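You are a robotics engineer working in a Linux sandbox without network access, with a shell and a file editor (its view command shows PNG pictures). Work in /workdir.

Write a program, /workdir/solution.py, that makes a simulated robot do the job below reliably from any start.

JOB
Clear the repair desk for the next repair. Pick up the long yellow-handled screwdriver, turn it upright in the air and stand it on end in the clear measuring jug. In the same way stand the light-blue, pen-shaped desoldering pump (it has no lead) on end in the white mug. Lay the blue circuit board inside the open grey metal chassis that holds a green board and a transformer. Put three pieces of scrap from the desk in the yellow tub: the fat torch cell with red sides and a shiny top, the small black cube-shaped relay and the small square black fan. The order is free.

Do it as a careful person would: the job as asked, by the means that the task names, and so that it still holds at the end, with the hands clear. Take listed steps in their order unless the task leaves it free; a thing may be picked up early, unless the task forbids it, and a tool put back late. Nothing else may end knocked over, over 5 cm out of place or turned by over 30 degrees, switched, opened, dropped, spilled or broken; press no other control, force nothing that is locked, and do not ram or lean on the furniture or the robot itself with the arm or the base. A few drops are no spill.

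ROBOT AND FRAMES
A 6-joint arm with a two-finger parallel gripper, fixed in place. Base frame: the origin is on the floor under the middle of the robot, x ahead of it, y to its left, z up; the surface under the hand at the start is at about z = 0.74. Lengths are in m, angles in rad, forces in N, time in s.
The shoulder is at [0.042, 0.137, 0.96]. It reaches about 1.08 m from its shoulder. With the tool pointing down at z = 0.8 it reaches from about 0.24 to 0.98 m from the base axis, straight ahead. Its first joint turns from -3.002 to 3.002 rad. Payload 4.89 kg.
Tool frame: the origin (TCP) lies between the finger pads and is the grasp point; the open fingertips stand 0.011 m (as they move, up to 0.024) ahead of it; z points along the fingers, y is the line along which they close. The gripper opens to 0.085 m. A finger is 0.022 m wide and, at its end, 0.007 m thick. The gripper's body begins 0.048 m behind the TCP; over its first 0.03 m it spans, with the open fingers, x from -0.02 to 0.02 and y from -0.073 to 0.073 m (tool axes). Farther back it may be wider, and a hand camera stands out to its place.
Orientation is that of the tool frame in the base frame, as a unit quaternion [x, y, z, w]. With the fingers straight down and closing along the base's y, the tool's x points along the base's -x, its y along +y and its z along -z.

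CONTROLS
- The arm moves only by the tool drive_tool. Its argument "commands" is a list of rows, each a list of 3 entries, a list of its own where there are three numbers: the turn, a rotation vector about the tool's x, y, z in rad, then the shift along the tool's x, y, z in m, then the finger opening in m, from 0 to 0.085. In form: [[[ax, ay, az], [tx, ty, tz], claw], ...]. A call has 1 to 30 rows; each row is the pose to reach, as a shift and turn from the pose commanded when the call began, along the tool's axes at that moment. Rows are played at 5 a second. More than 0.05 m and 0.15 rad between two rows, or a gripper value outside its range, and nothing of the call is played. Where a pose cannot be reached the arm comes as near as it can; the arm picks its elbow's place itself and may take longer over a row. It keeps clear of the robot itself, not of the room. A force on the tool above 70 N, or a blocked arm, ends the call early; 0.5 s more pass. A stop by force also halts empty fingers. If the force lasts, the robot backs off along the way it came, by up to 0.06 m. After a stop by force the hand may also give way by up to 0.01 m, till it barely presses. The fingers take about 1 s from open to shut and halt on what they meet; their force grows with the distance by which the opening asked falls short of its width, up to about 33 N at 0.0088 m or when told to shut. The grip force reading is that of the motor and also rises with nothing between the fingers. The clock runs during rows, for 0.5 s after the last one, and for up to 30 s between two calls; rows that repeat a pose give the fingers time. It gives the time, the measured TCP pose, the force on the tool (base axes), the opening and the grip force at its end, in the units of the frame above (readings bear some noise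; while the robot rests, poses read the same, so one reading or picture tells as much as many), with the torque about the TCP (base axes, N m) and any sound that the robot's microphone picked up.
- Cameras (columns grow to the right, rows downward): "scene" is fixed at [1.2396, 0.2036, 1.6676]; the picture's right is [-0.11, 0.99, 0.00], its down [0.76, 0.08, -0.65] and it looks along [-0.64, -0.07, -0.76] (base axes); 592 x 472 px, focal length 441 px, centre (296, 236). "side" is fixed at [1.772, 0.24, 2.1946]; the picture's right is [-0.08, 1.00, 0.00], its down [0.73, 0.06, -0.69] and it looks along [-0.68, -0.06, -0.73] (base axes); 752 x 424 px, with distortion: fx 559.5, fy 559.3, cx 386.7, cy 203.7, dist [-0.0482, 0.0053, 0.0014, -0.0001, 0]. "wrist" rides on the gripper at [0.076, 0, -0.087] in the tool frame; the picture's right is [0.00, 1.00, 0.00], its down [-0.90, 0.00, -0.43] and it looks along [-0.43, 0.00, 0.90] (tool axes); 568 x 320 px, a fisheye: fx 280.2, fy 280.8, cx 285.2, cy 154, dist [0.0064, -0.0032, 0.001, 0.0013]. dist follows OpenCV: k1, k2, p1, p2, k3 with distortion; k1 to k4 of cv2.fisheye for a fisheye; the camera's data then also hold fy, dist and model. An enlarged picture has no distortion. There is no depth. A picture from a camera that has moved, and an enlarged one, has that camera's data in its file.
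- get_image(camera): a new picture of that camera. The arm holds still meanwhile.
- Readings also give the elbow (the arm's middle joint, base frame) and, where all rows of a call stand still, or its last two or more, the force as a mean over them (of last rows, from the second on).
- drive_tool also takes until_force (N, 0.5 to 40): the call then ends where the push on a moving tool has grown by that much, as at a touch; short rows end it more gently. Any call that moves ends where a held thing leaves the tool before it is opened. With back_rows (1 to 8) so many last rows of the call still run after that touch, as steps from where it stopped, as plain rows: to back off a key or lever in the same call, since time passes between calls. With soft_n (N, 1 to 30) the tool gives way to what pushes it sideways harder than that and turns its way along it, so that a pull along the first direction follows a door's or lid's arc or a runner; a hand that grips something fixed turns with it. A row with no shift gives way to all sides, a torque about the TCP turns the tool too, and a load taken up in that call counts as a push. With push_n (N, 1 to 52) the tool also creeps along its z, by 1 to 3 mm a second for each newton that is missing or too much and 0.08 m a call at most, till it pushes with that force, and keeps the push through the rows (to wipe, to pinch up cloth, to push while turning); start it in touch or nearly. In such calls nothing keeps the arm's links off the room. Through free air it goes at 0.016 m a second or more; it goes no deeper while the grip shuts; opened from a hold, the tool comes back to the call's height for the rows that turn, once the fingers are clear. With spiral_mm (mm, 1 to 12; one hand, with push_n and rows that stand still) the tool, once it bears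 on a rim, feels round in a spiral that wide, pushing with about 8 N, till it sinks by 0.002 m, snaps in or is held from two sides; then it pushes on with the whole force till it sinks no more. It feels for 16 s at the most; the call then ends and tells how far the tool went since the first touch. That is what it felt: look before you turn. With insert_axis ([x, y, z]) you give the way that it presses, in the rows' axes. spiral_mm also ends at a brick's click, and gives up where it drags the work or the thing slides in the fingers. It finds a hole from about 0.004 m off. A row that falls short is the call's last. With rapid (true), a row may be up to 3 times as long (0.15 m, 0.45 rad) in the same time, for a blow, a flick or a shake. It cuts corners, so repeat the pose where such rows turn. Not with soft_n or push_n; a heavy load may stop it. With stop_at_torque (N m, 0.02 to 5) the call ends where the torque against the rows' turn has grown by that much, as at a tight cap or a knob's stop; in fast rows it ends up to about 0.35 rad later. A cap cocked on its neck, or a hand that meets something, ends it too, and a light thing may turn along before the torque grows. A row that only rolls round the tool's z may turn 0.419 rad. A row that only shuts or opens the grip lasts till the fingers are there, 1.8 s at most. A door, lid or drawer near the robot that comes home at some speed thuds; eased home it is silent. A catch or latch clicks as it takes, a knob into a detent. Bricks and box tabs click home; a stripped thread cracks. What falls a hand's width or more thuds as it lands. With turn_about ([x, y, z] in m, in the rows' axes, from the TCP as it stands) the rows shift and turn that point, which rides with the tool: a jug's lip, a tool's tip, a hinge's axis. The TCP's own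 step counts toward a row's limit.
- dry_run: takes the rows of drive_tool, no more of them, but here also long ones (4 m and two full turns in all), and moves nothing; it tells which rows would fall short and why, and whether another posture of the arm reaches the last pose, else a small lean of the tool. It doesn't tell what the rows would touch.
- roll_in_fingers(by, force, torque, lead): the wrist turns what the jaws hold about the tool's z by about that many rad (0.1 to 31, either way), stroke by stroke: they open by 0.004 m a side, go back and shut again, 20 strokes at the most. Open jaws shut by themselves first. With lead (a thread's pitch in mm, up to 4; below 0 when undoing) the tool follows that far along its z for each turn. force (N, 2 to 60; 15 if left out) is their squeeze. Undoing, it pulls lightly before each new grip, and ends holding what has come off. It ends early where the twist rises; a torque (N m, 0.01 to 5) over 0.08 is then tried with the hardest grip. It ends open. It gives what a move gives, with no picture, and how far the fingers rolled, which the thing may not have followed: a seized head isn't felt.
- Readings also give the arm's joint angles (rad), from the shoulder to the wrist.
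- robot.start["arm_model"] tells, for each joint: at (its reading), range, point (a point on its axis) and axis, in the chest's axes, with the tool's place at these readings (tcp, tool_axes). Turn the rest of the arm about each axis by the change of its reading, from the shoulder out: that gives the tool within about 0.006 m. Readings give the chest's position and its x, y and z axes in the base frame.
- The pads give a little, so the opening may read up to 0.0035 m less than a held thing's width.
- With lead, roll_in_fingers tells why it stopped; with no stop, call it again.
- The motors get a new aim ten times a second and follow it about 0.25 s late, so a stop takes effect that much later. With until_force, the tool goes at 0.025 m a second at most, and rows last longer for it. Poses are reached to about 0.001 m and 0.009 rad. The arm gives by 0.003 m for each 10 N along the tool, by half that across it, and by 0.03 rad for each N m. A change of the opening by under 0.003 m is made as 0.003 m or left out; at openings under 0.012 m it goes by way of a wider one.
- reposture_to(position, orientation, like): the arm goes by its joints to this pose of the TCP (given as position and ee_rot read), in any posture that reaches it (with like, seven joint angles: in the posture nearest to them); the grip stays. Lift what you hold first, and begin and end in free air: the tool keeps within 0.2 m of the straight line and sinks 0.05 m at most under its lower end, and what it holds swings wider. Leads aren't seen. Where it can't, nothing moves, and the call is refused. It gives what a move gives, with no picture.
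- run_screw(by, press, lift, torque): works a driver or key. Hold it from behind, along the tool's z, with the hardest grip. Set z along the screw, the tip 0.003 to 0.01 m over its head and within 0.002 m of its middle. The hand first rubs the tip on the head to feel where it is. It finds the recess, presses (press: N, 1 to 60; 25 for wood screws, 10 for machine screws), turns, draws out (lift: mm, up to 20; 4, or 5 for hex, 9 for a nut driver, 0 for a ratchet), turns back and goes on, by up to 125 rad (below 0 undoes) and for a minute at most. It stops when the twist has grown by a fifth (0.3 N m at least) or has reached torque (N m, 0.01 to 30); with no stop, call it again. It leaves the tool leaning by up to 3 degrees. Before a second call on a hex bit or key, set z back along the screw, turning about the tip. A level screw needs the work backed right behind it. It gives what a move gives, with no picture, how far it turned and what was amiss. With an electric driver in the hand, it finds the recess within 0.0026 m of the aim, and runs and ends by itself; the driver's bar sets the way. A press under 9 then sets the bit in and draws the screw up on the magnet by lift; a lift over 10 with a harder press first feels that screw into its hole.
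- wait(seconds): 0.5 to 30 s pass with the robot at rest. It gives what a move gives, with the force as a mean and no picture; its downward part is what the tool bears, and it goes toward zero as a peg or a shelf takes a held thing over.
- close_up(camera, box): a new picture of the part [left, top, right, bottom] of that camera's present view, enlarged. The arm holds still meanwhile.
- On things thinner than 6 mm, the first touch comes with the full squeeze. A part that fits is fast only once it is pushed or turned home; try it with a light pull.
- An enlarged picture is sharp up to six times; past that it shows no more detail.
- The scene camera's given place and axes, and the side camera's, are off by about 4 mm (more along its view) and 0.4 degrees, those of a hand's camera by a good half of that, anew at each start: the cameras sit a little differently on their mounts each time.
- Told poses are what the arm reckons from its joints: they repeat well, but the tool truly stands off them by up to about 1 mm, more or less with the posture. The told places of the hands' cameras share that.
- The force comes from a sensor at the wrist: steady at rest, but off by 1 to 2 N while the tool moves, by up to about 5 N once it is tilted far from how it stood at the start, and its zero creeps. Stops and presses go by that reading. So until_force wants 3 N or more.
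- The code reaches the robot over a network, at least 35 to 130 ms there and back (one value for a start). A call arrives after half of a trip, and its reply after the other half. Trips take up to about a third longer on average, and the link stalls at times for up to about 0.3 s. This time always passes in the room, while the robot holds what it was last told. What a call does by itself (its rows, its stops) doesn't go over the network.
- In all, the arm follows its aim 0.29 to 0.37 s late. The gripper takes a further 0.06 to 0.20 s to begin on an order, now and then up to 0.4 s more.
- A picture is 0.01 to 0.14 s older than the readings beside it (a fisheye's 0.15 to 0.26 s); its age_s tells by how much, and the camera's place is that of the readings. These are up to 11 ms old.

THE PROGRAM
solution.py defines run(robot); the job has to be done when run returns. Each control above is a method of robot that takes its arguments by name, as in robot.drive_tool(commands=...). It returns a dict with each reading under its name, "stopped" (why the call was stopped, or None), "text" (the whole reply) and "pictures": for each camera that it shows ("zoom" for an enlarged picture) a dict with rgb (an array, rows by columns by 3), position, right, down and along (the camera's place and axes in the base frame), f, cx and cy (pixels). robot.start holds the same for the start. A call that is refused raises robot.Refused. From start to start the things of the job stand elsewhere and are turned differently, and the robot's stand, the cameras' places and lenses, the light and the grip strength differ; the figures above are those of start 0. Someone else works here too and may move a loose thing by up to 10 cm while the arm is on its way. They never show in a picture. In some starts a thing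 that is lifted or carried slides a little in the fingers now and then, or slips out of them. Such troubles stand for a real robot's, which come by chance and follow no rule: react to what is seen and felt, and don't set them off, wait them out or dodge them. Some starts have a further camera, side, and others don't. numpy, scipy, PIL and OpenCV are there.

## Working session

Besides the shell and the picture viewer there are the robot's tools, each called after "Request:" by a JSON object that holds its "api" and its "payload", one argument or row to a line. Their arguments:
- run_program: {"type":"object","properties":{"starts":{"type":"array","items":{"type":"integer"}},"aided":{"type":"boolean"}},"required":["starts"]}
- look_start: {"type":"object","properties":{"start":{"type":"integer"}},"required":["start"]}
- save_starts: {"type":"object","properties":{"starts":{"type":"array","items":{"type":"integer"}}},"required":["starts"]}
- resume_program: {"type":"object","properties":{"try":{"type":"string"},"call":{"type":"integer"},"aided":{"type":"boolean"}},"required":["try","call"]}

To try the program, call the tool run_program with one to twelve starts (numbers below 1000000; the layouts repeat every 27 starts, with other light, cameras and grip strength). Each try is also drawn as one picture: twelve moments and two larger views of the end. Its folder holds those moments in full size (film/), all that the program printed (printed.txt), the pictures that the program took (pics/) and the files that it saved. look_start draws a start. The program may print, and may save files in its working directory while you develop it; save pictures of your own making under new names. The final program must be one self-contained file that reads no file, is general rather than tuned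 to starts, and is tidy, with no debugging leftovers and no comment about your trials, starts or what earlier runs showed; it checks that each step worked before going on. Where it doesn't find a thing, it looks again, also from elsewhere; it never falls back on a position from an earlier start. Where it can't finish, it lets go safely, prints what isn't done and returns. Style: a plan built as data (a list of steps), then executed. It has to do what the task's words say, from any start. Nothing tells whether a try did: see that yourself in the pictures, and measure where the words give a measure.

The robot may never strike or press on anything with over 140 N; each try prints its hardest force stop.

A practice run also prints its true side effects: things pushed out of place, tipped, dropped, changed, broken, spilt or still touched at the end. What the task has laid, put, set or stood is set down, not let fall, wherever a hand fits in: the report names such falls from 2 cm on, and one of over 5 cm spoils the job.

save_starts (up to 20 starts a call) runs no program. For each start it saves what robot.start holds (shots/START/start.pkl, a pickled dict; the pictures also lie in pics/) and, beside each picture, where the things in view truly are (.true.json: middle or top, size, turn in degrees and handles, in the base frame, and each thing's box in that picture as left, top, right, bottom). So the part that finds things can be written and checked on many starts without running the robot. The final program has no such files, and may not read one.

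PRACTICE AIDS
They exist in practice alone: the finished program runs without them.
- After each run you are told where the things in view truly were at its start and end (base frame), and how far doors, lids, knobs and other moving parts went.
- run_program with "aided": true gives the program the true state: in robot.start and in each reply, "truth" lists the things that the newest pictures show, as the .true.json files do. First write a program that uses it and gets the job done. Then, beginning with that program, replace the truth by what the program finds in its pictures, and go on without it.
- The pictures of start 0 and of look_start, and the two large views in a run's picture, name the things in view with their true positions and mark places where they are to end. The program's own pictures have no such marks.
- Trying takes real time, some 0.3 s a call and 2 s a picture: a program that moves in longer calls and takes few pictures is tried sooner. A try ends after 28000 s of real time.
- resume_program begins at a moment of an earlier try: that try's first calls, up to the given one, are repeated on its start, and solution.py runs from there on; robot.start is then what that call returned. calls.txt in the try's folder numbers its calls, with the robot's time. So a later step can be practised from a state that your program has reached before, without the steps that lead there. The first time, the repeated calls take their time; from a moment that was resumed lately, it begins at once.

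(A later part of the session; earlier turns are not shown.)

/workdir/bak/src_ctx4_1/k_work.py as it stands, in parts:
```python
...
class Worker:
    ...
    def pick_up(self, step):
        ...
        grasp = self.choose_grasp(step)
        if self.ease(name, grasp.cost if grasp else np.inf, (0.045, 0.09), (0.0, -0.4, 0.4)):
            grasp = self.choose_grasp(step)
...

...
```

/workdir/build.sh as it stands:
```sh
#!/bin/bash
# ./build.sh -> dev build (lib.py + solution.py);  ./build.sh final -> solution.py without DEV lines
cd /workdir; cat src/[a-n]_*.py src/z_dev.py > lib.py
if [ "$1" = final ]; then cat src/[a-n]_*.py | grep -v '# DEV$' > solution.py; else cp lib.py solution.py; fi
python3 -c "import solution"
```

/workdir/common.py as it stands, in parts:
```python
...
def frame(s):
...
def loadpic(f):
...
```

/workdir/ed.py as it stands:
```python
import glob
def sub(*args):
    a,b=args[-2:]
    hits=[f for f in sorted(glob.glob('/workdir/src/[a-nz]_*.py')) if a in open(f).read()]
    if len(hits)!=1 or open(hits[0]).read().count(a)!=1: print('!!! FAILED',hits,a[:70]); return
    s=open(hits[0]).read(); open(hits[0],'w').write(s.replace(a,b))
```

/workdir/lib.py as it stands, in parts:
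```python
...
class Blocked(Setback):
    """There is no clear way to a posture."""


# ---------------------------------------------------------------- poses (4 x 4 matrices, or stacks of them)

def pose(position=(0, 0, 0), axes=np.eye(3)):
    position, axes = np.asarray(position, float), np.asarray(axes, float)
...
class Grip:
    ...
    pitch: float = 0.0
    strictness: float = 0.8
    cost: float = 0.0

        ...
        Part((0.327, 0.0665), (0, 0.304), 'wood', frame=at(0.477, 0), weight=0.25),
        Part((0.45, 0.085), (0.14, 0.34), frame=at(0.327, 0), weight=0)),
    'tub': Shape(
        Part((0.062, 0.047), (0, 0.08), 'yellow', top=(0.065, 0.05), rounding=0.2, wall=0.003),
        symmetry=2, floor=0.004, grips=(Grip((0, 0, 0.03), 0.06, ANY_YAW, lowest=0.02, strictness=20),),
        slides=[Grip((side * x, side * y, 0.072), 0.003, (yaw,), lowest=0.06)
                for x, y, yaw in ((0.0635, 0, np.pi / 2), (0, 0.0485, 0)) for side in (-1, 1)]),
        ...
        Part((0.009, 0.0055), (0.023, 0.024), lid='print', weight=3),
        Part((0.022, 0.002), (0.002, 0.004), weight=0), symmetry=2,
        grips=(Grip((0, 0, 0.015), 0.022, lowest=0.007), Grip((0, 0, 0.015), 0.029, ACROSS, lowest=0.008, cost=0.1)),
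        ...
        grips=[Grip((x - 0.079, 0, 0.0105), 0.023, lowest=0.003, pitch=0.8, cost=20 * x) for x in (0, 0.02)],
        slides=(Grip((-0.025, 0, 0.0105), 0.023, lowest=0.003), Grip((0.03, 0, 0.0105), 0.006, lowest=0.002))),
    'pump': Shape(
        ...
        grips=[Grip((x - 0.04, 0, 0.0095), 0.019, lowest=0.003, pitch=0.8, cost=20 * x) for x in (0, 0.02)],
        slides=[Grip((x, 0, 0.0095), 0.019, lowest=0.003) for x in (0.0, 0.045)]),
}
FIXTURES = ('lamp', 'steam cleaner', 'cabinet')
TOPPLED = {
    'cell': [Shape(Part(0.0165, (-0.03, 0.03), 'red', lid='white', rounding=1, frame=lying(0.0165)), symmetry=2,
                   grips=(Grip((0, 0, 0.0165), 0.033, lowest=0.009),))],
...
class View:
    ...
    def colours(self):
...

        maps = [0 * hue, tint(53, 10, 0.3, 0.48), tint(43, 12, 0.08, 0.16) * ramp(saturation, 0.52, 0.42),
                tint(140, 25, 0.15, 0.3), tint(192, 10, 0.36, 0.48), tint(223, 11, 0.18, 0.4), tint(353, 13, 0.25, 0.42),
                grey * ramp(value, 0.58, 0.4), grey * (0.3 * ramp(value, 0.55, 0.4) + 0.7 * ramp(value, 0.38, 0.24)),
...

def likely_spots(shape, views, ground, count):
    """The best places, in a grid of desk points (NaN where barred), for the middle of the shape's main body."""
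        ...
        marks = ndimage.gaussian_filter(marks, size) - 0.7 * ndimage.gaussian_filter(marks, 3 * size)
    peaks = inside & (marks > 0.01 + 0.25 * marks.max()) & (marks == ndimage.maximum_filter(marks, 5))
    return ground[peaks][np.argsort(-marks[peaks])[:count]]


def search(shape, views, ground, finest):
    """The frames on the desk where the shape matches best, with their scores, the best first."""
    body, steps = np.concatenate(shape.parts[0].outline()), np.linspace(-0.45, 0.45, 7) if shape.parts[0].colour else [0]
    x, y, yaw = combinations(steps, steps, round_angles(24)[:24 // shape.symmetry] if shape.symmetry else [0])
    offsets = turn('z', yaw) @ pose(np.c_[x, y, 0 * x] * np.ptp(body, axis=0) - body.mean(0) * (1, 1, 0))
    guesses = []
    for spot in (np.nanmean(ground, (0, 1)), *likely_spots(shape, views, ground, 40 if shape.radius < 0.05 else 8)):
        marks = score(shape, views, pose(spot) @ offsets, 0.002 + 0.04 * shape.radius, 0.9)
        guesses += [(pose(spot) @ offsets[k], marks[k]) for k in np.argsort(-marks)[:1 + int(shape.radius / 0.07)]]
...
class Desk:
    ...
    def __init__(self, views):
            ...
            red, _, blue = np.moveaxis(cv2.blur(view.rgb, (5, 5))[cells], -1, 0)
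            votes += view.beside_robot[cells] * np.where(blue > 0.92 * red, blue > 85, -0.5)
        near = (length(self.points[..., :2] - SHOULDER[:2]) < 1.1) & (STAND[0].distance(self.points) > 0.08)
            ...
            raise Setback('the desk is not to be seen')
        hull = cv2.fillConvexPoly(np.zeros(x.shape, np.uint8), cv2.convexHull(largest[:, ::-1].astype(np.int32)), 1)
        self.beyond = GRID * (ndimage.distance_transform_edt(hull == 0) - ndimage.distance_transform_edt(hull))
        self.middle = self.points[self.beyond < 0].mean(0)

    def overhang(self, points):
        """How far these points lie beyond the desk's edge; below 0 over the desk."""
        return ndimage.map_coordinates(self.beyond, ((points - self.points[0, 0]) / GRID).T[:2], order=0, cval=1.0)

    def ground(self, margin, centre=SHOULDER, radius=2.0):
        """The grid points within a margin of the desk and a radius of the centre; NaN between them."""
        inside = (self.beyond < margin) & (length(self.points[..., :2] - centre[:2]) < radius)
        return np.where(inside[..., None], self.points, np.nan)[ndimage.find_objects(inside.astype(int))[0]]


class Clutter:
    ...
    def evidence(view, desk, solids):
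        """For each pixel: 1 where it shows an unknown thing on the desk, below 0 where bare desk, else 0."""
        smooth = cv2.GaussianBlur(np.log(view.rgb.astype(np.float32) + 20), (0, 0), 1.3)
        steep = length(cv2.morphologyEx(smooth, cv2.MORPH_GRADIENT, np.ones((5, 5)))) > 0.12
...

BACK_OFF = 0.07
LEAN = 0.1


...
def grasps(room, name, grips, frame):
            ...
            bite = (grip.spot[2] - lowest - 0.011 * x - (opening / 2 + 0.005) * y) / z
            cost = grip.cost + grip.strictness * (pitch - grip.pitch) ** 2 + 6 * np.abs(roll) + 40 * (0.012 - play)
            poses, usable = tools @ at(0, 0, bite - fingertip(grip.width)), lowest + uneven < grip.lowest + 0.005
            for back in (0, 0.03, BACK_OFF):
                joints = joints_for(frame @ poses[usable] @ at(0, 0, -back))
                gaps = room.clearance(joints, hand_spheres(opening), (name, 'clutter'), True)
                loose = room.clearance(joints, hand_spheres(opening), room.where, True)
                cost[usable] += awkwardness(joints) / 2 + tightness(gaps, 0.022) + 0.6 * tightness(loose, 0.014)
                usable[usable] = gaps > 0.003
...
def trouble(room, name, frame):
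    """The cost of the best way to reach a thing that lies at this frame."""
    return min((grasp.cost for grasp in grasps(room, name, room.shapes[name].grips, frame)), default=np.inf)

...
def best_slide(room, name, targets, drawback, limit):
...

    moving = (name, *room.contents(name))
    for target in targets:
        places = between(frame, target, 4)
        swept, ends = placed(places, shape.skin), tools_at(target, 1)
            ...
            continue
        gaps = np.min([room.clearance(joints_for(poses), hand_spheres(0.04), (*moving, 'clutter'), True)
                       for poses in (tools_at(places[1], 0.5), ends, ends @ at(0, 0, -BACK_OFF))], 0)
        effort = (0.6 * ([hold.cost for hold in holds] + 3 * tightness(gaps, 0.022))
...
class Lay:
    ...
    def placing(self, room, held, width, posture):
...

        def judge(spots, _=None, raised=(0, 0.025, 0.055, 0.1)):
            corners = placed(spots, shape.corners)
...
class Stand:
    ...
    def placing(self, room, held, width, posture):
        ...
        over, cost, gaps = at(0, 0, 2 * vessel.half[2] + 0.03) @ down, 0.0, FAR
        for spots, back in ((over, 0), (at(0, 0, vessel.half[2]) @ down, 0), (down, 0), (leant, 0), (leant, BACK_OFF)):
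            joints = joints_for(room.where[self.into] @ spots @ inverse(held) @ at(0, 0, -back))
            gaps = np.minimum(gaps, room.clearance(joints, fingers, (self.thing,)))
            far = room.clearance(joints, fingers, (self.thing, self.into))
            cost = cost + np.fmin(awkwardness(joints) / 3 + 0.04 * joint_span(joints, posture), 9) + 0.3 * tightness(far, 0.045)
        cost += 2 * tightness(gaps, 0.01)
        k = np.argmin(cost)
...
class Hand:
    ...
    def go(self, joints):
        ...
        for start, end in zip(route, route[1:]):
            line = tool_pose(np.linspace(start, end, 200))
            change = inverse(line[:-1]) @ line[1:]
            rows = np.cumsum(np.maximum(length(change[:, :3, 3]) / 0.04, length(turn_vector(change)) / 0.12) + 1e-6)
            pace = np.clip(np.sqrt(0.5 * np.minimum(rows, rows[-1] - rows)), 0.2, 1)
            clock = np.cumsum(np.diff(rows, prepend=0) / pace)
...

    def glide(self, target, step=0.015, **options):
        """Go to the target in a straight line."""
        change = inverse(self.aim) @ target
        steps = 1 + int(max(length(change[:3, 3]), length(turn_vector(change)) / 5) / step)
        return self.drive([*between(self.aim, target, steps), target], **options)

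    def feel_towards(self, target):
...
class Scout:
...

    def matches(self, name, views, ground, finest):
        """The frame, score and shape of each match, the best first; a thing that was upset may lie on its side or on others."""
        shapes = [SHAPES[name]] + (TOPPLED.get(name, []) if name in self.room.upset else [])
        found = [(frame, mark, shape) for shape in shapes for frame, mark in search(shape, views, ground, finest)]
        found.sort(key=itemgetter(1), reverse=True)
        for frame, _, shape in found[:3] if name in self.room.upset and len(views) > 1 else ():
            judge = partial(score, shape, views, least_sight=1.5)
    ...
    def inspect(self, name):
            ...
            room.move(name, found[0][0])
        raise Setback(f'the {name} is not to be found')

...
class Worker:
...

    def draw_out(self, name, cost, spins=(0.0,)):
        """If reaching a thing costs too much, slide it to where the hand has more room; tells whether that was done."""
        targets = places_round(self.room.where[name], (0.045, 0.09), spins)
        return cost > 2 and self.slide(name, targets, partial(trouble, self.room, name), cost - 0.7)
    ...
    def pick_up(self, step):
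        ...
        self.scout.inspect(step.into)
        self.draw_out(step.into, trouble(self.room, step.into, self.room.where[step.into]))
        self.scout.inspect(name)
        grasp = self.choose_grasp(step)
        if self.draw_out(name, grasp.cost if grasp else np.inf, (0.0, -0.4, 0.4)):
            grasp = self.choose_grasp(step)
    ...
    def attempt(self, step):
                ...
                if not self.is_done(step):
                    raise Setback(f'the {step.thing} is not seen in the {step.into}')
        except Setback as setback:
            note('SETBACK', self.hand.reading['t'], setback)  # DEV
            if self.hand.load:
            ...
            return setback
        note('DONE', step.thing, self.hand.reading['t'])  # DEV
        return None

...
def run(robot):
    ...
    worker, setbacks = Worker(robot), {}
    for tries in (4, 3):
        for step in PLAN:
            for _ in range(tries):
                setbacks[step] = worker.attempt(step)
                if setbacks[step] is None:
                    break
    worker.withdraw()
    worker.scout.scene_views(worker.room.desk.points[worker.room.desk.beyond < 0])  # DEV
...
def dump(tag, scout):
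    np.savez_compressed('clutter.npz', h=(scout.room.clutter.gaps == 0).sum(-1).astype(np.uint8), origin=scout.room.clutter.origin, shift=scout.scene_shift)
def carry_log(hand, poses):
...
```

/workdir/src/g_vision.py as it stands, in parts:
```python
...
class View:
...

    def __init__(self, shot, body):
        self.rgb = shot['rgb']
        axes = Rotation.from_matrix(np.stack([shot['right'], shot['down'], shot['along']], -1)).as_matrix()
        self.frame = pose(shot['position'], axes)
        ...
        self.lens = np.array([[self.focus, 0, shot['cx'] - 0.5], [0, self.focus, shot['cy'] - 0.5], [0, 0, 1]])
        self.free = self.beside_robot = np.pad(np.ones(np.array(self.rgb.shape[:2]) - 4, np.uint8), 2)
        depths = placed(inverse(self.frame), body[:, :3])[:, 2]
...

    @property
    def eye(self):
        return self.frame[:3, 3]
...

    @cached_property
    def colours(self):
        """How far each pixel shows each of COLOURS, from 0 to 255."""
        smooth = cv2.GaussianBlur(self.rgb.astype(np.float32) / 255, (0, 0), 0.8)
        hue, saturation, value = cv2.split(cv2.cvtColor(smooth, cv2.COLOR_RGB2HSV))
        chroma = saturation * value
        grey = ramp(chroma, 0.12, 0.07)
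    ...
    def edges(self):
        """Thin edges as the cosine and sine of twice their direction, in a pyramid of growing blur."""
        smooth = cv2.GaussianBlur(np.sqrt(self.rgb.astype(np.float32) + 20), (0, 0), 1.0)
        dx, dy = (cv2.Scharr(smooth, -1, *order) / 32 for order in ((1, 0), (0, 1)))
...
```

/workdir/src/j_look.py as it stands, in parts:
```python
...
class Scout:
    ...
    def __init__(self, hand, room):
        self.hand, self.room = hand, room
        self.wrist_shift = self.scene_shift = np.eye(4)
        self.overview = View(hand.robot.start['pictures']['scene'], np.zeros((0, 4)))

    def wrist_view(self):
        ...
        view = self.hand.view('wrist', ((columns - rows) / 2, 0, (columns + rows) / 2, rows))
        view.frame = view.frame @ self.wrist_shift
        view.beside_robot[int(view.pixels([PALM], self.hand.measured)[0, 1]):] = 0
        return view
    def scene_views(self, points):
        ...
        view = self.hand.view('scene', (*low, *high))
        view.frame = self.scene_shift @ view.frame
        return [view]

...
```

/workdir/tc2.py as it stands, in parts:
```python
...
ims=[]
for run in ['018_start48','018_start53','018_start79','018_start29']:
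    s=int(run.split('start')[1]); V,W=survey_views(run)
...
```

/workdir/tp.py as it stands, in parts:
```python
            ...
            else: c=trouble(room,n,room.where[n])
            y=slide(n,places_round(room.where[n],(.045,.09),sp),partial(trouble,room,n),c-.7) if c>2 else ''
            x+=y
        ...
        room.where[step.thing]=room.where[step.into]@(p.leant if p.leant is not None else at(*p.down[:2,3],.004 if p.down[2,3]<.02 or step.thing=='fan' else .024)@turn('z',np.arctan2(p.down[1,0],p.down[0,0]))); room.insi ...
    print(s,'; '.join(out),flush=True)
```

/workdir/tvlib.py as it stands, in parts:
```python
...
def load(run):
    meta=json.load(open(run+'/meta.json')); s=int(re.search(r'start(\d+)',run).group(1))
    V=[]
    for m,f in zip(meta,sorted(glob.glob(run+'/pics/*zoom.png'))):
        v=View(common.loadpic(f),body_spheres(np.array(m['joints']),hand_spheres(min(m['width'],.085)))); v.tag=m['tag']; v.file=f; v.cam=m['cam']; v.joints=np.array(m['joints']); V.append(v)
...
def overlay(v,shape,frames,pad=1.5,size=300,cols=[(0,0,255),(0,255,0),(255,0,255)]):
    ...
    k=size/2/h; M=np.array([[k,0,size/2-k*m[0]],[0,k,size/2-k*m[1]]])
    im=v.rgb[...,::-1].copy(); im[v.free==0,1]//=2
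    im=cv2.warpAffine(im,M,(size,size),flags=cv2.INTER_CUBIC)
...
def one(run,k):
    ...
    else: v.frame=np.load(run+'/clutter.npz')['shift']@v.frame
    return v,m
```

View /workdir/v/a.png

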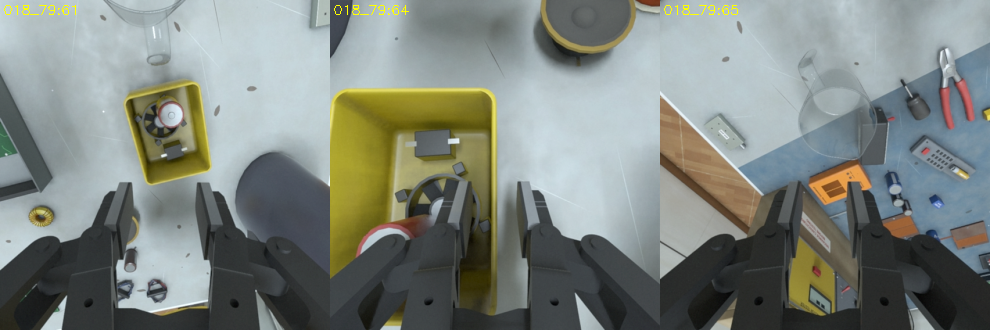

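```bash
cd /workdir && python3 - <<'E'
from ed import sub
# dense checks
sub("BACK_OFF = 0.07\n","BACK_OFF = 0.07\nWAY_BACK = at(0, 0, -BACK_OFF * np.array([0, 1, 0.5, 0.25, 0.75]))\n")
sub('''            for back in (0, 0.03, BACK_OFF):
                joints = joints_for(frame @ poses[usable] @ at(0, 0, -back))
''','''            for back in WAY_BACK:
                joints = joints_for(frame @ poses[usable] @ back)
''')
sub("cost[usable] += awkwardness(joints) / 2 + tightness(gaps, 0.022) + 0.6 * tightness(loose, 0.014)","cost[usable] += 0.3 * awkwardness(joints) + 0.6 * tightness(gaps, 0.022) + 0.45 * tightness(loose, 0.014)")
sub('''                       for poses in (tools_at(places[1], 0.5), ends, ends @ at(0, 0, -BACK_OFF))], 0)''',
'''                       for poses in (*map(tools_at, places, np.arange(1, 6) / 6), *ends @ WAY_BACK[:, None])], 0)''')
sub("places = between(frame, target, 4)","places = between(frame, target, 6)")
sub("hand_spheres(0.04), (*moving, 'clutter'), True)","fingers, (*moving, 'clutter'), True)")
sub("    moving = (name, *room.contents(name))\n","    moving, fingers = (name, *room.contents(name)), hand_spheres(0.045)\n")
sub("raised=(0, 0.025, 0.055, 0.1)","raised=np.linspace(0, 0.1, 7)")
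sub('''        for spots, back in ((over, 0), (at(0, 0, vessel.half[2]) @ down, 0), (down, 0), (leant, 0), (leant, BACK_OFF)):
            joints = joints_for(room.where[self.into] @ spots @ inverse(held) @ at(0, 0, -back))
''','''        way_down = at(0, 0, np.linspace(0, 2 * vessel.half[2] + 0.03, 10))[:, None] @ down @ inverse(held)
        for tools in (*way_down, *leant @ inverse(held) @ WAY_BACK[:, None]):
            joints = joints_for(room.where[self.into] @ tools)
''')
sub("            cost = cost + np.fmin(awkwardness(joints) / 3 + 0.04 * joint_span(joints, posture), 9) + 0.3 * tightness(far, 0.045)\n",
    "            cost += np.fmin(awkwardness(joints) / 9 + joint_span(joints, posture) / 75, 9) + 0.1 * tightness(far, 0.045)\n")
# container trouble
sub('''    """The cost of the best way to reach a thing that lies at this frame."""
''','''    """The cost of the best way to reach a thing, or to reach into a container, that lies at this frame."""
    if room.shapes[name].floor:
        above = frame[:3, 3] + np.outer(np.arange(0.24, 0.45, 0.03), UP)
        return 4 * tightness(0.08 + room.distance(above, 0.08, (name, 'clutter')).min(), 0.14)
''')
sub('''        symmetry=2, floor=0.004, grips=(Grip((0, 0, 0.03), 0.06, ANY_YAW, lowest=0.02, strictness=20),),
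''','''        symmetry=2, floor=0.004,
''')
sub("    strictness: float = 0.8\n","")
sub("grip.strictness *","0.8 *")
sub('''    def draw_out(self, name, cost, spins=(0.0,)):''','''    def draw_out(self, name, cost, distances, spins=(0.0,)):''')
sub("places_round(self.room.where[name], (0.045, 0.09), spins)","places_round(self.room.where[name], distances, spins)")
sub("trouble(self.room, step.into, self.room.where[step.into]))","trouble(self.room, step.into, self.room.where[step.into]), (0.06, 0.09, 0.12))")
sub("grasp.cost if grasp else np.inf, (0.0, -0.4, 0.4))","grasp.cost if grasp else np.inf, (0.045, 0.09), (0.0, -0.4, 0.4))")
# guarded glides
sub('''    def glide(self, target, step=0.015, **options):
        """Go to the target in a straight line."""
        change = inverse(self.aim) @ target
''','''    def glide(self, target, step=0.015, **options):
        """Go to the target in a straight line; past a fixture, slowly and ready to stop at a touch."""
        change, loose = inverse(self.aim) @ target, {'clutter', *SHAPES} - set(FIXTURES)
        if self.room.clearance(joints_for(between(self.aim, target, 8)), self.spheres(), loose, True).min() < 0.015:
            options.setdefault('until_force', 12.0)
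''')
sub('''            line = tool_pose(np.linspace(start, end, 200))
''','''            postures = np.linspace(start, end, 200)
            line, gaps = tool_pose(postures), self.room.clearance(postures[::4], self.spheres()).repeat(4)[1:]
''')
sub("pace = np.clip(np.sqrt(0.5 * np.minimum(rows, rows[-1] - rows)), 0.2, 1)","pace = np.clip(np.minimum(np.sqrt(0.5 * np.minimum(rows, rows[-1] - rows)), gaps / 0.03), 0.2, 1)")
# exposure
sub('''    def __init__(self, shot, body):
        self.rgb = shot['rgb']
''','''    def __init__(self, shot, body):
        self.raw, self.gain = shot['rgb'], 1.0
''')
sub("np.array(self.rgb.shape[:2]) - 4","np.array(self.raw.shape[:2]) - 4")
sub('''    @property
    def eye(self):''','''    @cached_property
    def rgb(self):
        return (self.gain * self.raw).astype(np.float32)

    @property
    def eye(self):''')
sub("cv2.GaussianBlur(self.rgb.astype(np.float32) / 255, (0, 0), 0.8)","cv2.GaussianBlur(self.rgb / 255, (0, 0), 0.8)")
sub("np.sqrt(self.rgb.astype(np.float32) + 20)","np.sqrt(self.rgb + 20)")
sub("np.log(view.rgb.astype(np.float32) + 20)","np.log(view.rgb + 20)")
open('src/g_vision.py','w').write(open('src/g_vision.py').read().rstrip('\n')+'''


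def balance(views):
    """Bring one camera's views of the desk to a standard brightness and the bright desk top to its grey."""
    pixels = np.concatenate([view.raw[view.beside_robot > 0][::20] for view in views]) + 0.5
    brightness = pixels.mean(1)
    middle, low, high = np.percentile(brightness, (50, 78, 93))
    cast = np.median((pixels / brightness[:, None])[(brightness >= low) & (brightness <= high)], 0)
    gain = 125 / middle * np.clip((0.965, 1.02, 1.015) / cast, 0.88, 1.12)
    for view in views:
        view.gain = gain
    return gain

''') if 0 else None
s=open('src/g_vision.py').read().rstrip('\n')+'''


def balance(views):
    """Bring one camera's views of the desk to a standard brightness and the bright desk top to its grey."""
    if not views:
        return 1.0
    pixels = np.concatenate([view.raw[view.beside_robot > 0][::20] for view in views]) + 0.5
    brightness = pixels.mean(1)
    middle, low, high = np.percentile(brightness, (50, 78, 93))
    cast = np.median((pixels / brightness[:, None])[(brightness >= low) & (brightness <= high)], 0)
    gain = 125 / middle * np.clip((0.965, 1.02, 1.015) / cast, 0.88, 1.12)
    for view in views:
        view.gain = gain
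    return gain

'''
open('src/g_vision.py','w').write(s)
sub("np.where(blue > 0.92 * red, blue > 85, -0.5)","np.where(blue > 0.92 * red, blue > 0.4 * np.percentile(view.rgb[..., 2], 93), -0.5)")
sub("        self.wrist_shift = self.scene_shift = np.eye(4)\n","        self.wrist_shift = self.scene_shift = np.eye(4)\n        self.wrist_gain = self.scene_gain = 1.0\n")
sub('''        view.frame = view.frame @ self.wrist_shift
        view.beside''','''        view.frame, view.gain = view.frame @ self.wrist_shift, self.wrist_gain
        view.beside''')
sub('''        view.frame = self.scene_shift @ view.frame
        return [view]''','''        view.frame, view.gain = self.scene_shift @ view.frame, self.scene_gain
        return [view]''')
E
sed -n '/def survey(self)/,/def align_wrist/p' src/j_look.py; python3 - <<'E'
from tc import *
ims=[]
for run,k in (('018_start29',None),('015_start33',None)):
    V,W=survey_views(run); T=W['cabinet']; sh=SHAPES['cabinet']
    v=max(V[:12],key=lambda v:v.agreement(sh,T[None],.002)[2][0])
    z,x=np.meshgrid(np.arange(.34,-.02,-.0015),np.arange(-.2,.85,.0015),indexing='ij')
    p=v.pixels(np.stack([x,0*x+.0665,z],-1).reshape(-1,3),T).reshape(x.shape+(2,)); im=cv2.remap(v.rgb[...,::-1].astype(np.uint8),p,None,cv2.INTER_LINEAR)
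    for g in np.arange(-.2,.85,.1): c=int((g+.2)/.0015); im[::4,c]=(0,0,255); cv2.putText(im,'%.1f'%g,(c,10),0,.35,(255,0,0))
    for g in (0,.1,.2,.3): im[int((.34-g)/.0015),::4]=(0,0,255)
    ims.append(im)
cv2.imwrite('v/a.png',np.vstack(ims))
E
```

```text
    def survey(self):
        """Find everything: the things of the job, the tall fixtures and the clutter between them."""
        hand, room, where = self.hand, self.room, self.room.where
        hand.glide(at(0, 0, HIGH - hand.aim[2, 3]) @ hand.aim, 0.035)
        wrist, scene = self.sweep()
        self.align_wrist(wrist)
        room.desk = Desk(wrist + scene)
        self.locate(('tub', 'chassis', 'mug', 'screwdriver', 'pump'), wrist)
        self.align_scene(scene)
        self.locate((*FIXTURES, 'jug', 'board', 'cell', 'fan', 'relay'), wrist + scene)
        for name, turns in (('lamp', 72), ('steam cleaner', 2)):
            if name in where:
                frames = where[name] @ turn('z', round_angles(turns))
                where[name] = frames[np.argmax(frames[:, :3, 0] @ (where[name][:3, 3] - room.desk.middle))]
        room.at_first, room.clutter = dict(where), Clutter(wrist + scene, room.desk, room.solids())
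        dump('survey', self)  # DEV

    def align_wrist(self, views):
```

View /workdir/v/a.png

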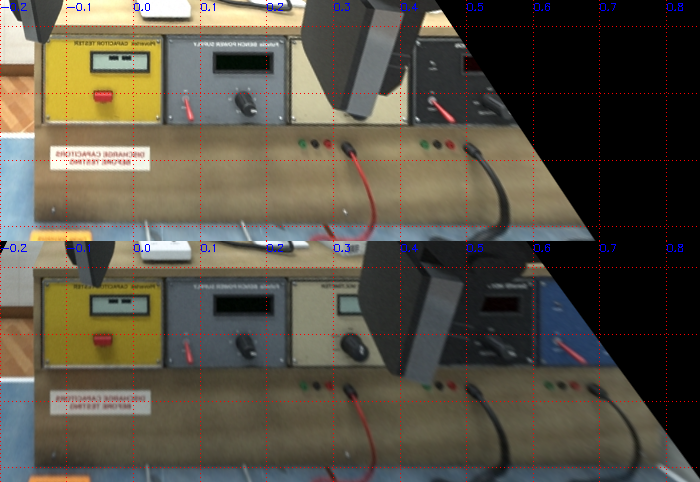

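```bash
cd /workdir && python3 - <<'E'
from ed import sub
sub('''        Part((0.45, 0.085), (0.14, 0.34), frame=at(0.327, 0), weight=0)),''','''        *[Part(half, (0, 0.001), lid=colour, frame=at(x, 0.0665, z) @ turn('x', -np.pi / 2), weight=weight)
          for half, colour, x, z, weight in (((0.09, 0.065), 'yellow', -0.047, 0.218, 2),
                                             ((0.075, 0.017), 'white', -0.05, 0.102, 1))],
        Part((0.45, 0.085), (0.14, 0.34), frame=at(0.327, 0), weight=0)),''')
sub('''def search(shape, views, ground, finest):
    """The frames on the desk where the shape matches best, with their scores, the best first."""
    body, steps = np.concatenate(shape.parts[0].outline()), np.linspace(-0.45, 0.45, 7) if shape.parts[0].colour else [0]
    x, y, yaw = combinations(steps, steps, round_angles(24)[:24 // shape.symmetry] if shape.symmetry else [0])
''','''def search(shape, views, spots, finest, yaws=None):
    """The frames near these spots where the shape matches best, with their scores, the best first."""
    body = np.concatenate(shape.parts[0].outline())
    steps = np.linspace(-0.45, 0.45, 7) if shape.parts[0].colour else [0]
    x, y, yaw = combinations(steps, steps, yaws or round_angles(24)[:24 // (shape.symmetry or 24)])
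''')
sub("    for spot in (np.nanmean(ground, (0, 1)), *likely_spots(shape, views, ground, 40 if shape.radius < 0.05 else 8)):\n","    for spot in spots:\n")
sub("def likely_spots(shape, views, ground, count):","def likely_spots(shape, views, ground):")
sub("    return ground[peaks][np.argsort(-marks[peaks])[:count]]\n","    count = 100 if shape.radius < 0.06 else 12\n    return [np.nanmean(ground, (0, 1)), *ground[peaks][np.argsort(-marks[peaks])[:count]]]\n")
sub("marks > 0.01 + 0.25 * marks.max()","marks > 0.01 + 0.15 * marks.max()")
sub('''        found = [(frame, mark, shape) for shape in shapes for frame, mark in search(shape, views, ground, finest)]
''','''        found = [(frame, mark, shape) for shape in shapes
                 for frame, mark in search(shape, views, likely_spots(shape, views, ground), finest)]
''')
sub('''        hull = cv2.fillConvexPoly(np.zeros(x.shape, np.uint8), cv2.convexHull(largest[:, ::-1].astype(np.int32)), 1)
''','''        outline = cv2.convexHull(largest[:, ::-1].astype(np.int32))
        hull = cv2.fillConvexPoly(np.zeros(x.shape, np.uint8), outline, 1)
''')
sub('''        self.middle = self.points[self.beyond < 0].mean(0)
''','''        self.middle = self.points[self.beyond < 0].mean(0)
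        self.corners = self.points[tuple(cv2.approxPolyDP(outline, 5, True)[:, 0, ::-1].T)]

    def back(self):
        """Spots all over the far part of the desk, and the turn that sets a thing's y toward its front edge."""
        sides = np.roll(self.corners, 1, 0) - self.corners
        k = length(sides).argmax()
        inward = unit(np.cross(sides[k], UP))
        inward *= np.sign(inward @ (self.middle - self.corners[k]))
        spots = self.ground(0.25)[::20, ::20].reshape(-1, 3)
        return spots[(spots - self.corners[k]) @ inward > 0.5], np.arctan2(inward[0], -inward[1])
''')
sub('''        """Find everything: the things of the job, the tall fixtures and the clutter between them."""
        hand, room, where = self.hand, self.room, self.room.where
        hand.glide(at(0, 0, HIGH - hand.aim[2, 3]) @ hand.aim, 0.035)
        wrist, scene = self.sweep()
        self.align_wrist(wrist)
        room.desk = Desk(wrist + scene)
        self.locate(('tub', 'chassis', 'mug', 'screwdriver', 'pump'), wrist)
        self.align_scene(scene)
        self.locate((*FIXTURES, 'jug', 'board', 'cell', 'fan', 'relay'), wrist + scene)
        for name, turns in (('lamp', 72), ('steam cleaner', 2)):
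            if name in where:
                frames = where[name] @ turn('z', round_angles(turns))
                where[name] = frames[np.argmax(frames[:, :3, 0] @ (where[name][:3, 3] - room.desk.middle))]
        room.at_first, room.clutter = dict(where), Clutter(wrist + scene, room.desk, room.solids())
        dump('survey', self)  # DEV
''','''        """Find everything: the things of the job, the tall fixtures and the clutter between them."""
        hand, room = self.hand, self.room
        hand.glide(at(0, 0, HIGH - hand.aim[2, 3]) @ hand.aim, 0.035)
        wrist, scene = self.sweep()
        self.wrist_gain, self.scene_gain = balance(wrist), balance(scene)
        self.align_wrist(wrist)
        room.desk = Desk(wrist + scene)
        self.locate(LOOSE[:5], wrist)
        self.align_scene(scene)
        self.locate_fixtures(wrist + scene)
        self.locate([name for name in LOOSE if name not in room.where], wrist + scene)
        room.at_first, room.clutter = dict(room.where), Clutter(wrist + scene, room.desk, room.solids())
        dump('survey', self)  # DEV
''')
sub('''    def matches(self, name''','''    def locate_fixtures(self, views):
        """The cabinet stands along the back of the desk; the lamp's arm and the cleaner's nozzle point outward."""
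        where, desk = self.room.where, self.room.desk
        for name, turns in (('lamp', 72), ('steam cleaner', 2)):
            for frame, _, _ in self.candidates(name, views)[:1]:
                frames = frame @ turn('z', round_angles(turns))
                where[name] = frames[np.argmax(frames[:, :3, 0] @ (frame[:3, 3] - desk.middle))]
        spots, yaw = desk.back()
        views = [view.without(self.room.solids()) for view in views]
        where['cabinet'] = search(SHAPES['cabinet'], views, spots, 0.002, [yaw])[0][0]
        note('cabinet', where['cabinet'][:2, 3], score(SHAPES['cabinet'], views, where['cabinet'][None], 0.002, 0.9)[0], yaw)  # DEV

    def matches(self, name''')
sub("FIXTURES = ('lamp', 'steam cleaner', 'cabinet')\n","FIXTURES = ('lamp', 'steam cleaner', 'cabinet')\nLOOSE = ('tub', 'chassis', 'mug', 'screwdriver', 'pump', 'jug', 'board', 'cell', 'fan', 'relay')\n")
sub("        change, loose = inverse(self.aim) @ target, {'clutter', *SHAPES} - set(FIXTURES)\n        if self.room.clearance(joints_for(between(self.aim, target, 8)), self.spheres(), loose, True).min() < 0.015:",
    "        change, way = inverse(self.aim) @ target, joints_for(between(self.aim, target, 8))\n        if self.room.clearance(way, self.spheres(), ('clutter', *LOOSE), True).min() < 0.015:")
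sub("shift=scout.scene_shift)","shift=scout.scene_shift, wg=scout.wrist_gain, sg=scout.scene_gain)")
s=open('tvlib.py').read()
s=s.replace("im=v.rgb[...,::-1].copy();","im=v.rgb[...,::-1].clip(0,255).astype(np.uint8);").replace("    return v,m\n","    Z=np.load(run+'/clutter.npz')\n    if 'wg' in Z: v.gain=Z['wg' if m[k]['cam']=='wrist' else 'sg']\n    return v,m\n")
open('tvlib.py','w').write(s)
E
./build.sh; cat > ts.py <<'E'
# offline survey on saved runs: ts.py part nparts [globs]
from tvlib import *
import lib,types
R=sorted(sum([glob.glob('runs/'+a+'*') for a in (sys.argv[3:] or ['012','015','018'])],[]))
for run in R[int(sys.argv[1])::int(sys.argv[2])]:
    s=int(run.split('start')[1]); m=json.load(open(run+'/meta.json')); F=sorted(glob.glob(run+'/pics/*zoom.png')); N=[]
    lib.note=lambda *a:N.append(a); lib.dump=lambda *a:None
    n=next(k for k in range(1,30) if m[k]['cam']=='wrist' and m[k-1]['cam']=='scene')
    V=[View(common.loadpic(F[k]),body_spheres(np.array(m[k]['joints']),hand_spheres(min(m[k]['width'],.085)))) for k in range(n)]
    Wr=[v for v,x in zip(V,m) if x['cam']=='wrist']; Sc=V[len(Wr):]
    for v,x in zip(Wr,m): v.beside_robot[int(v.pixels([PALM],tool_pose(np.array(x['joints'])))[0,1]):]=0
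    S=Scout.__new__(Scout); S.room=Room(); S.hand=types.SimpleNamespace(glide=lambda *a:None,aim=np.eye(4),carried=lambda:[]); S.wrist_shift=S.scene_shift=np.eye(4); S.sweep=lambda:(Wr,Sc)
    t=time.time(); S.survey(); T=tframes([list(common.truth(k).values()) for k in range(s%27,40,27)]+[x['truth'] for x in m[:n]],s%27); o=[]
    for a in N:
        if a[0]=='cand': nm=a[1]; mk=[x[1] for x in a[2]]+[0]
        elif a[0]=='cabinet': nm='cabinet'; mk=[a[2],0]
        else: continue
        e=1000*apart(S.room.where[nm],T[nm]) if nm in S.room.where and nm in T else -1
        o.append('%s%d'%(nm[:2],100*mk[0])+('/%d'%(100*mk[1]) if mk[1]>mk[0]-.17 else '')+('(**%dmm)'%e if e>12 or e<0 else ''))
    print(run[5:].replace('start',''),' '.join(o),'%ds'%(time.time()-t),flush=True)
E
export OMP_NUM_THREADS=1; (python3 ts.py 0 2 & python3 ts.py 1 2; wait)
```

```text
012_0 tu62 ch47 mu45 sc67 pu69 la56 st58 ca46 ju47 bo57 ce53 fa52 re67 37s
012_1 tu69 ch48 mu62 sc75 pu68 la54 st52 ca39 ju53 bo54 ce58 fa38 re64 38s
012_25 tu61 ch45 mu65 sc70 pu67 la58 st45 ca45 ju47 bo63 ce54 fa48 re63 38s
012_6 tu63 ch51 mu60 sc71 pu57 la54 st52 ca42 ju43 bo54 ce56 fa42 re63 40s
015_33 tu59 ch47 mu58 sc67 pu56 la53 st50 ca46 ju45 bo53 ce57 fa42 re59 37s
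015_34 tu58 ch46 mu62 sc62 pu68 la58 st53 ca43 ju48 bo37/21 ce44 fa45 re62 40s
015_37 tu65 ch49 mu56 sc69 pu67 la50 st47 ca44 ju46 bo50 ce56 fa45 re58 39s
015_38 tu62 ch49 mu66 sc63 pu63 la55 st49 ca41 ju46 bo53 ce55 fa46 re55 40s
015_41 tu60 ch46 mu65 sc69 pu65 la51 st55 ca47 ju48 bo57 ce46 fa45 re63 40s
015_43 tu61 ch44 mu56 sc72 pu60 la58 st55 ca41 ju47 bo62 ce56 fa46 re67 40s
015_44 tu63 ch47 mu42 sc65 pu62 la56 st51 ca41 ju45 bo49 ce53 fa37 re50 40s
015_52 tu61 ch45 mu62 sc70 pu59 la57 st47 ca44 ju54 bo61 ce56 fa49 re60 38s
018_29 tu57 ch46 mu39/27 sc40/36(**415mm) pu59 la48 st49 ca40 ju48 bo47 ce52 fa42 re56 38s
018_31 tu63 ch44 mu61 sc66 pu66 la55 st49 ca42 ju43 bo49 ce50 fa41 re50 36s
018_32 tu72 ch52 mu67 sc72 pu62 la61 st53 ca42 ju46 bo56 ce50 fa45 re61 38s
018_42 tu66 ch47 mu60 sc69 pu61 la52 st46 ca45 ju39 bo57 ce59 fa44 re59 39s
018_46 tu65 ch45 mu64 sc63 pu59 la57 st53 ca39 ju43 bo54 ce48 fa41 re59 39s
018_48 tu62 ch47 mu59 sc71 pu65 la54 st49 ca44 ju46 bo50 ce57 fa38 re62 38s
018_79 tu61 ch45 mu65 sc73 pu60 la54 st44 ca44 ju49 bo64 ce54 fa47 re60 39sTraceback (most recent call last):
  File "/workdir/ts.py", line 8, in <module>
    n=next(k for k in range(1,30) if m[k]['cam']=='wrist' and m[k-1]['cam']=='scene')
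StopIteration
```

```bash
cd /workdir && python3 - <<'E'
from ed import sub
sub('''    cast = np.median((pixels / brightness[:, None])[(brightness >= low) & (brightness <= high)], 0)
    gain = 125 / middle * np.clip((0.965, 1.02, 1.015) / cast, 0.88, 1.12)
''','''    cast = np.where(pixels.max(1, keepdims=True) < 248, pixels / brightness[:, None] / (0.965, 1.02, 1.015), 1)
    gain = 125 / middle / np.clip(np.median(cast[(brightness >= low) & (brightness <= high)], 0), 0.88, 1.12)
''')
sub("Grip((0.03, 0, 0.0105), 0.006, lowest=0.002))),","Grip((0.03, 0, 0.0105), 0.006, lowest=0.002)),\n        sure=0.62),")
sub("for x in (0.0, 0.045)]),","for x in (0.0, 0.045)], sure=0.6),")
sub("(0.002, 0.004), weight=0), symmetry=2,","(0.002, 0.004), weight=0), symmetry=2, sure=0.57,")
s=open('ts.py').read().replace("n=next(k for k in range(1,30) if m[k]['cam']=='wrist' and m[k-1]['cam']=='scene')","n=next(k for k in range(1,30) if m[k]['cam']=='scene')+4"); open('ts.py','w').write(s)
E
./build.sh; export OMP_NUM_THREADS=1; (python3 ts.py 0 2 018_start29 018_start53 015_start44 012_start6 & python3 ts.py 1 2 018_start29 018_start53 015_start44 012_start6; wait); python3 - <<'E'
from tc import *
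for r,s in (('018_start29',29),('018_start53',53),('015_start41',41),('018_start46',46)):
    V=[one(r,k)[0] for k in range(12)]; balance(V); T=tframes([list(common.truth(s%27).values())],s%27); o=[]
    for n,p in (('screwdriver',(-.055,0,.019)),('pump',(0,0,.018)),('tub',(0,0,.03)),('board',(0,-.03,.002))):
        P=placed(T[n],np.array(p)+np.outer(np.linspace(-.03,.03,9),(1,0,0))); px=np.concatenate([v.rgb[c][v.free[c]>0] for v in V for c in [v.cells(v.pixels(P))]])
        h=cv2.cvtColor(px[None]/255,cv2.COLOR_RGB2HSV)[0]; o.append('%s h%s s%.2f v%.2f'%(n[:2],np.percentile(h[:,0],(20,50,80)).round().astype(int).tolist(),*np.median(h,0)[1:]))
    print(s,o)
E
```

```text
012_6 tu63 ch51 mu60 sc71 pu57 la55 st53 ca41 ju43 bo55 ce56 fa42 re63 39s
015_44 tu65 ch46 mu42 sc69 pu61 la57 st52 ca42 ju46 bo49 ce55 fa37 re52 39s
018_53 tu68 ch39 mu66 sc63 pu61 la57 st55 ca43 ju45 bo56 ce47 fa44 re61 34s
018_29 tu60 ch45 mu39 sc64 pu59 la50 st48 ca42 ju48 bo46 ce53 fa42 re56 37s
29 ['sc h[60, 60, 60] s0.44 v0.73', 'pu h[180, 181, 192] s0.50 v0.72', 'tu h[55, 60, 60] s0.50 v0.72', 'bo h[220, 221, 223] s0.48 v0.47']
53 ['sc h[51, 53, 54] s0.62 v0.92', 'pu h[195, 196, 197] s0.62 v0.93', 'tu h[52, 53, 53] s0.49 v0.82', 'bo h[219, 220, 222] s0.47 v0.35']
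41 ['sc h[51, 53, 53] s0.63 v0.97', 'pu h[196, 196, 197] s0.60 v0.99', 'tu h[51, 52, 52] s0.54 v0.76', 'bo h[220, 222, 223] s0.46 v0.66']
46 ['sc h[51, 52, 53] s0.51 v0.89', 'pu h[180, 189, 195] s0.58 v0.82', 'tu h[51, 53, 55] s0.47 v0.85', 'bo h[54, 218, 220] s0.51 v0.58']
```

```bash
cd /workdir && python3 - <<'E'
from ed import sub
sub("tint(53, 10, 0.3, 0.48)","tint(55, 10, 0.28, 0.45)")
sub("tint(192, 10, 0.36, 0.48)","tint(190, 12, 0.35, 0.47)")
sub('''    """There is no clear way to a posture."""
''','''    """There is no clear way to a posture."""


class Missing(Setback):
    """A thing is not seen, from near by or anywhere on the desk."""
''')
sub("raise Setback(f'the {name} is not to be found')","raise Missing(f'the {name} is not to be found')")
sub('''    for tries in (4, 3):
        for step in PLAN:
            for _ in range(tries):
                setbacks[step] = worker.attempt(step)
                if setbacks[step] is None:
                    break
''','''    for tries in (4, 2, 2):
        for step in PLAN:
            for _ in range(tries):
                setbacks[step] = worker.attempt(step)
                if setbacks[step] is None or isinstance(setbacks[step], Missing):
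                    break
''')
sub("        note('DONE', step.thing, self.hand.reading['t'])  # DEV\n","")
sub('''                    raise Setback(f'the {step.thing} is not seen in the {step.into}')
''','''                    raise Setback(f'the {step.thing} is not seen in the {step.into}')
                note('DONE', step.thing, self.hand.reading['t'])  # DEV
''')
s=open('tp.py').read().replace("places_round(room.where[n],(.045,.09),sp)","places_round(room.where[n],(.045,.09) if n==step.thing else (.06,.09,.12),sp)").replace("    print(s,'; '","    print(s,'T%.1f'%trouble(room,'tub',home['tub']),'; '"); open('tp.py','w').write(s)
E
./build.sh; export OMP_NUM_THREADS=1; (timeout 570 python3 tp.py all0 > /tmp/a0 2>&1 & timeout 570 python3 tp.py all1 > /tmp/a1 2>&1; wait); cat /tmp/a0 /tmp/a1 | sort -n | sed 's/ 0\./ ./g'
```

```text
0 T0.1 bo .4 t14 .9 f-3 13s; fa .8 t57 1.4 f15 22s; ce .0 t0 1.2 f4; re .0 t7 1.6 f16; sc .0 t46 .1; pu .0 t40 .2
1 T0.2 bo 1.8 t43 .9 f2 18s; fa .2 t7 1.3 f20; ce .0 t0 .9 f2; re .6 t29 GAP8 1.6 f17; sc .0 t46 .1; pu .0 t40 .2
2 T0.1 bo .4 t29 GAP10 .7 f-1 21s; fa .0 t7 1.3 f21; ce .0 t0 .8 f3; re .2 t7 1.6 f16; sc .0 t46 .1; pu .0 t40 .1
3 T0.1 bo .1 t21 .7 f-4; fa .0 t0 1.4 f22; ce .0 t0 1.0 f5; re .6 t50 1.9 f19 25s; sc .8 t11 .3; pu .1 t29 .1
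4 T1.0 bo .0 t0 .9 f-7; fa .1 t14 1.2 f20; ce .1 t14 1.7 f9; re .3 t29 1.8 f23; sc .0 t46 .1; pu .0 t46 .1
5 T0.4 bo .3 t29 .9 f-1; fa .5 t21 1.2 f18; ce .1 t21 1.4 f11; re .0 t7 1.4 f16; sc .0 t46 .1; pu .9 t11 1.3
6 T0.3 bo .9 t43 .9 f2 16s; fa .1 t14 1.4 f20 SLIDE(fan .8 t-0.81 89mm); ce .0 t0 1.0 f2; re .6 t8 1.4 f19; sc .0 t46 .1; pu .0 t46 .2
7 T0.5 bo 1.5 t43 GAP4 .9 f1; fa .2 t21 1.3 f18; ce .0 t0 1.0 f2; re .5 t21 1.5 f17; sc .1 t52 .2 12s; pu .0 t40 .2
8 T0.4 bo .0 t7 .7 f-5; fa .7 t29 GAP7 1.3 f18; ce .1 t14 1.0 f4; re .1 t14 1.6 f18; sc .0 t46 .1; pu .0 t46 .1
9 T0.5 bo .1 t7 1.0 f-4; fa .1 t14 1.2 f20; ce .0 t0 1.6 f9; re .8 t7 1.7 f24; sc .0 t46 .1; pu .2 t23 .2
10 T0.4 bo 1.0 t50 1.2 f5 34s; fa .4 t4 1.6 f24; ce .0 t7 .9 f3; re .7 t29 GAP4 1.7 f22; sc .0 t46 .1; pu .3 t17 .3
11 T0.4 bo .2 t29 .8 f1; fa .0 t7 1.2 f21; ce .0 t0 1.6 f10; re .0 t0 1.7 f24; sc 2.2 t24 .2; pu .0 t46 .2
12 T0.9 bo .7 t22 .9 f5; fa .1 t14 1.6 f19; ce .0 t0 1.6 f10; re .1 t0 1.7 f21; sc .0 t46 .1; pu .0 t46 .2
13 T0.1 bo .1 t14 1.0 f-0; fa .3 t29 1.3 f18; ce .0 t0 .8 f2; re .0 t7 1.5 f16; sc .0 t46 .1; pu .0 t46 .2
14 T0.4 bo .5 t29 .7 f-1; fa .1 t14 1.4 f18; ce .0 t0 .9 f3; re .3 t29 1.7 f22; sc .3 t11 .9 SLIDE(screwdriver .0 t-1.00 90mm); pu .8 t11 .4
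15 T0.7 bo .0 t0 .8 f-4; fa .1 t14 1.4 f20 SLIDE(fan .5 t-0.88 89mm); ce .0 t0 1.0 f6; re .0 t0 1.4 f16; sc .0 t40 .2; pu .0 t40 .2
16 T0.1 bo .1 t21 .8 f-1; fa .1 t14 1.5 f18; ce .0 t0 .9 f1; re 1.1 t21 GAP3 1.3 f16; sc .2 t23 .1; pu .3 t11 .2
17 T1.2 bo .1 t14 1.2 f-0 13s; fa .5 t22 1.5 f20; ce .0 t0 1.7 f10; re 1.7 t30 GAP7 1.8 f25; sc .0 t40 .1; pu .1 t23 .2
18 T0.0 bo .8 t29 GAP7 1.0 f-2; fa .0 t0 1.3 f23; ce .6 t14 1.1 f8; re .0 t0 1.4 f16; sc .0 t46 .1; pu .8 t11 .4
19 T0.1 bo .4 t7 GAP9 .9 f-5; fa .2 t21 1.1 f18 SLIDE(fan .6 t-0.73 90mm); ce .0 t7 .9 f1; re .0 t0 1.5 f16; sc .0 t46 .1; pu .0 t46 .1
20 T0.0 bo 1.1 t36 .8 f-1; fa .0 t0 1.5 f21; ce .0 t0 1.6 f10; re .1 t21 1.9 f21; sc .0 t34 .1; pu .6 t0 .2
21 T0.0 bo .8 t43 1.0 f0 12s; fa 1.5 t14 1.5 f19 SLIDE(fan .6 t-0.88 44mm); ce .0 t0 .9 f3; re .0 t0 1.7 f16; sc .0 t46 .2
22 T0.4 bo .2 t7 .8 f-5; fa .5 t29 1.4 f18; ce .0 t0 1.1 f1; re .0 t0 1.6 f16; sc .0 t46 .1; pu .0 t46 .2
23 T0.1 bo .3 t14 .7 f-5; fa 1.1 t30 1.5 f18; ce .0 t0 1.0 f5; re .1 t14 1.5 f16; sc .0 t46 .1; pu .0 t46 .1
24 T0.1 bo .7 t36 1.2 f3; fa .7 t29 1.6 f16; ce .0 t0 .9 f0; re .0 t7 1.6 f16; sc .0 t46 .1; pu .0 t40 .2
25 T3.8 bo .0 t0 .6 f-4; fa .1 t14 1.7 f17 SLIDE(tub .5 t-0.73 120mm); ce .0 t0 1.6 f10; re .1 t7 2.1 f27; BACK SLIDE(tub .6 t-0.99 19mm); sc .0 t46 .1; pu .0 t46 .1
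26 T0.1 bo .6 t36 .8 f5; fa .1 t14 1.3 f20; ce .0 t0 1.5 f9; re 1.0 t21 GAP3 1.5 f20; sc 1.0 t6 GAP9 1.9; pu 1.0 t6 .4
```

```bash
cd /workdir && cp -r src bak/src_ctx5_2 && ./build.sh
```

```text
(no output)
```

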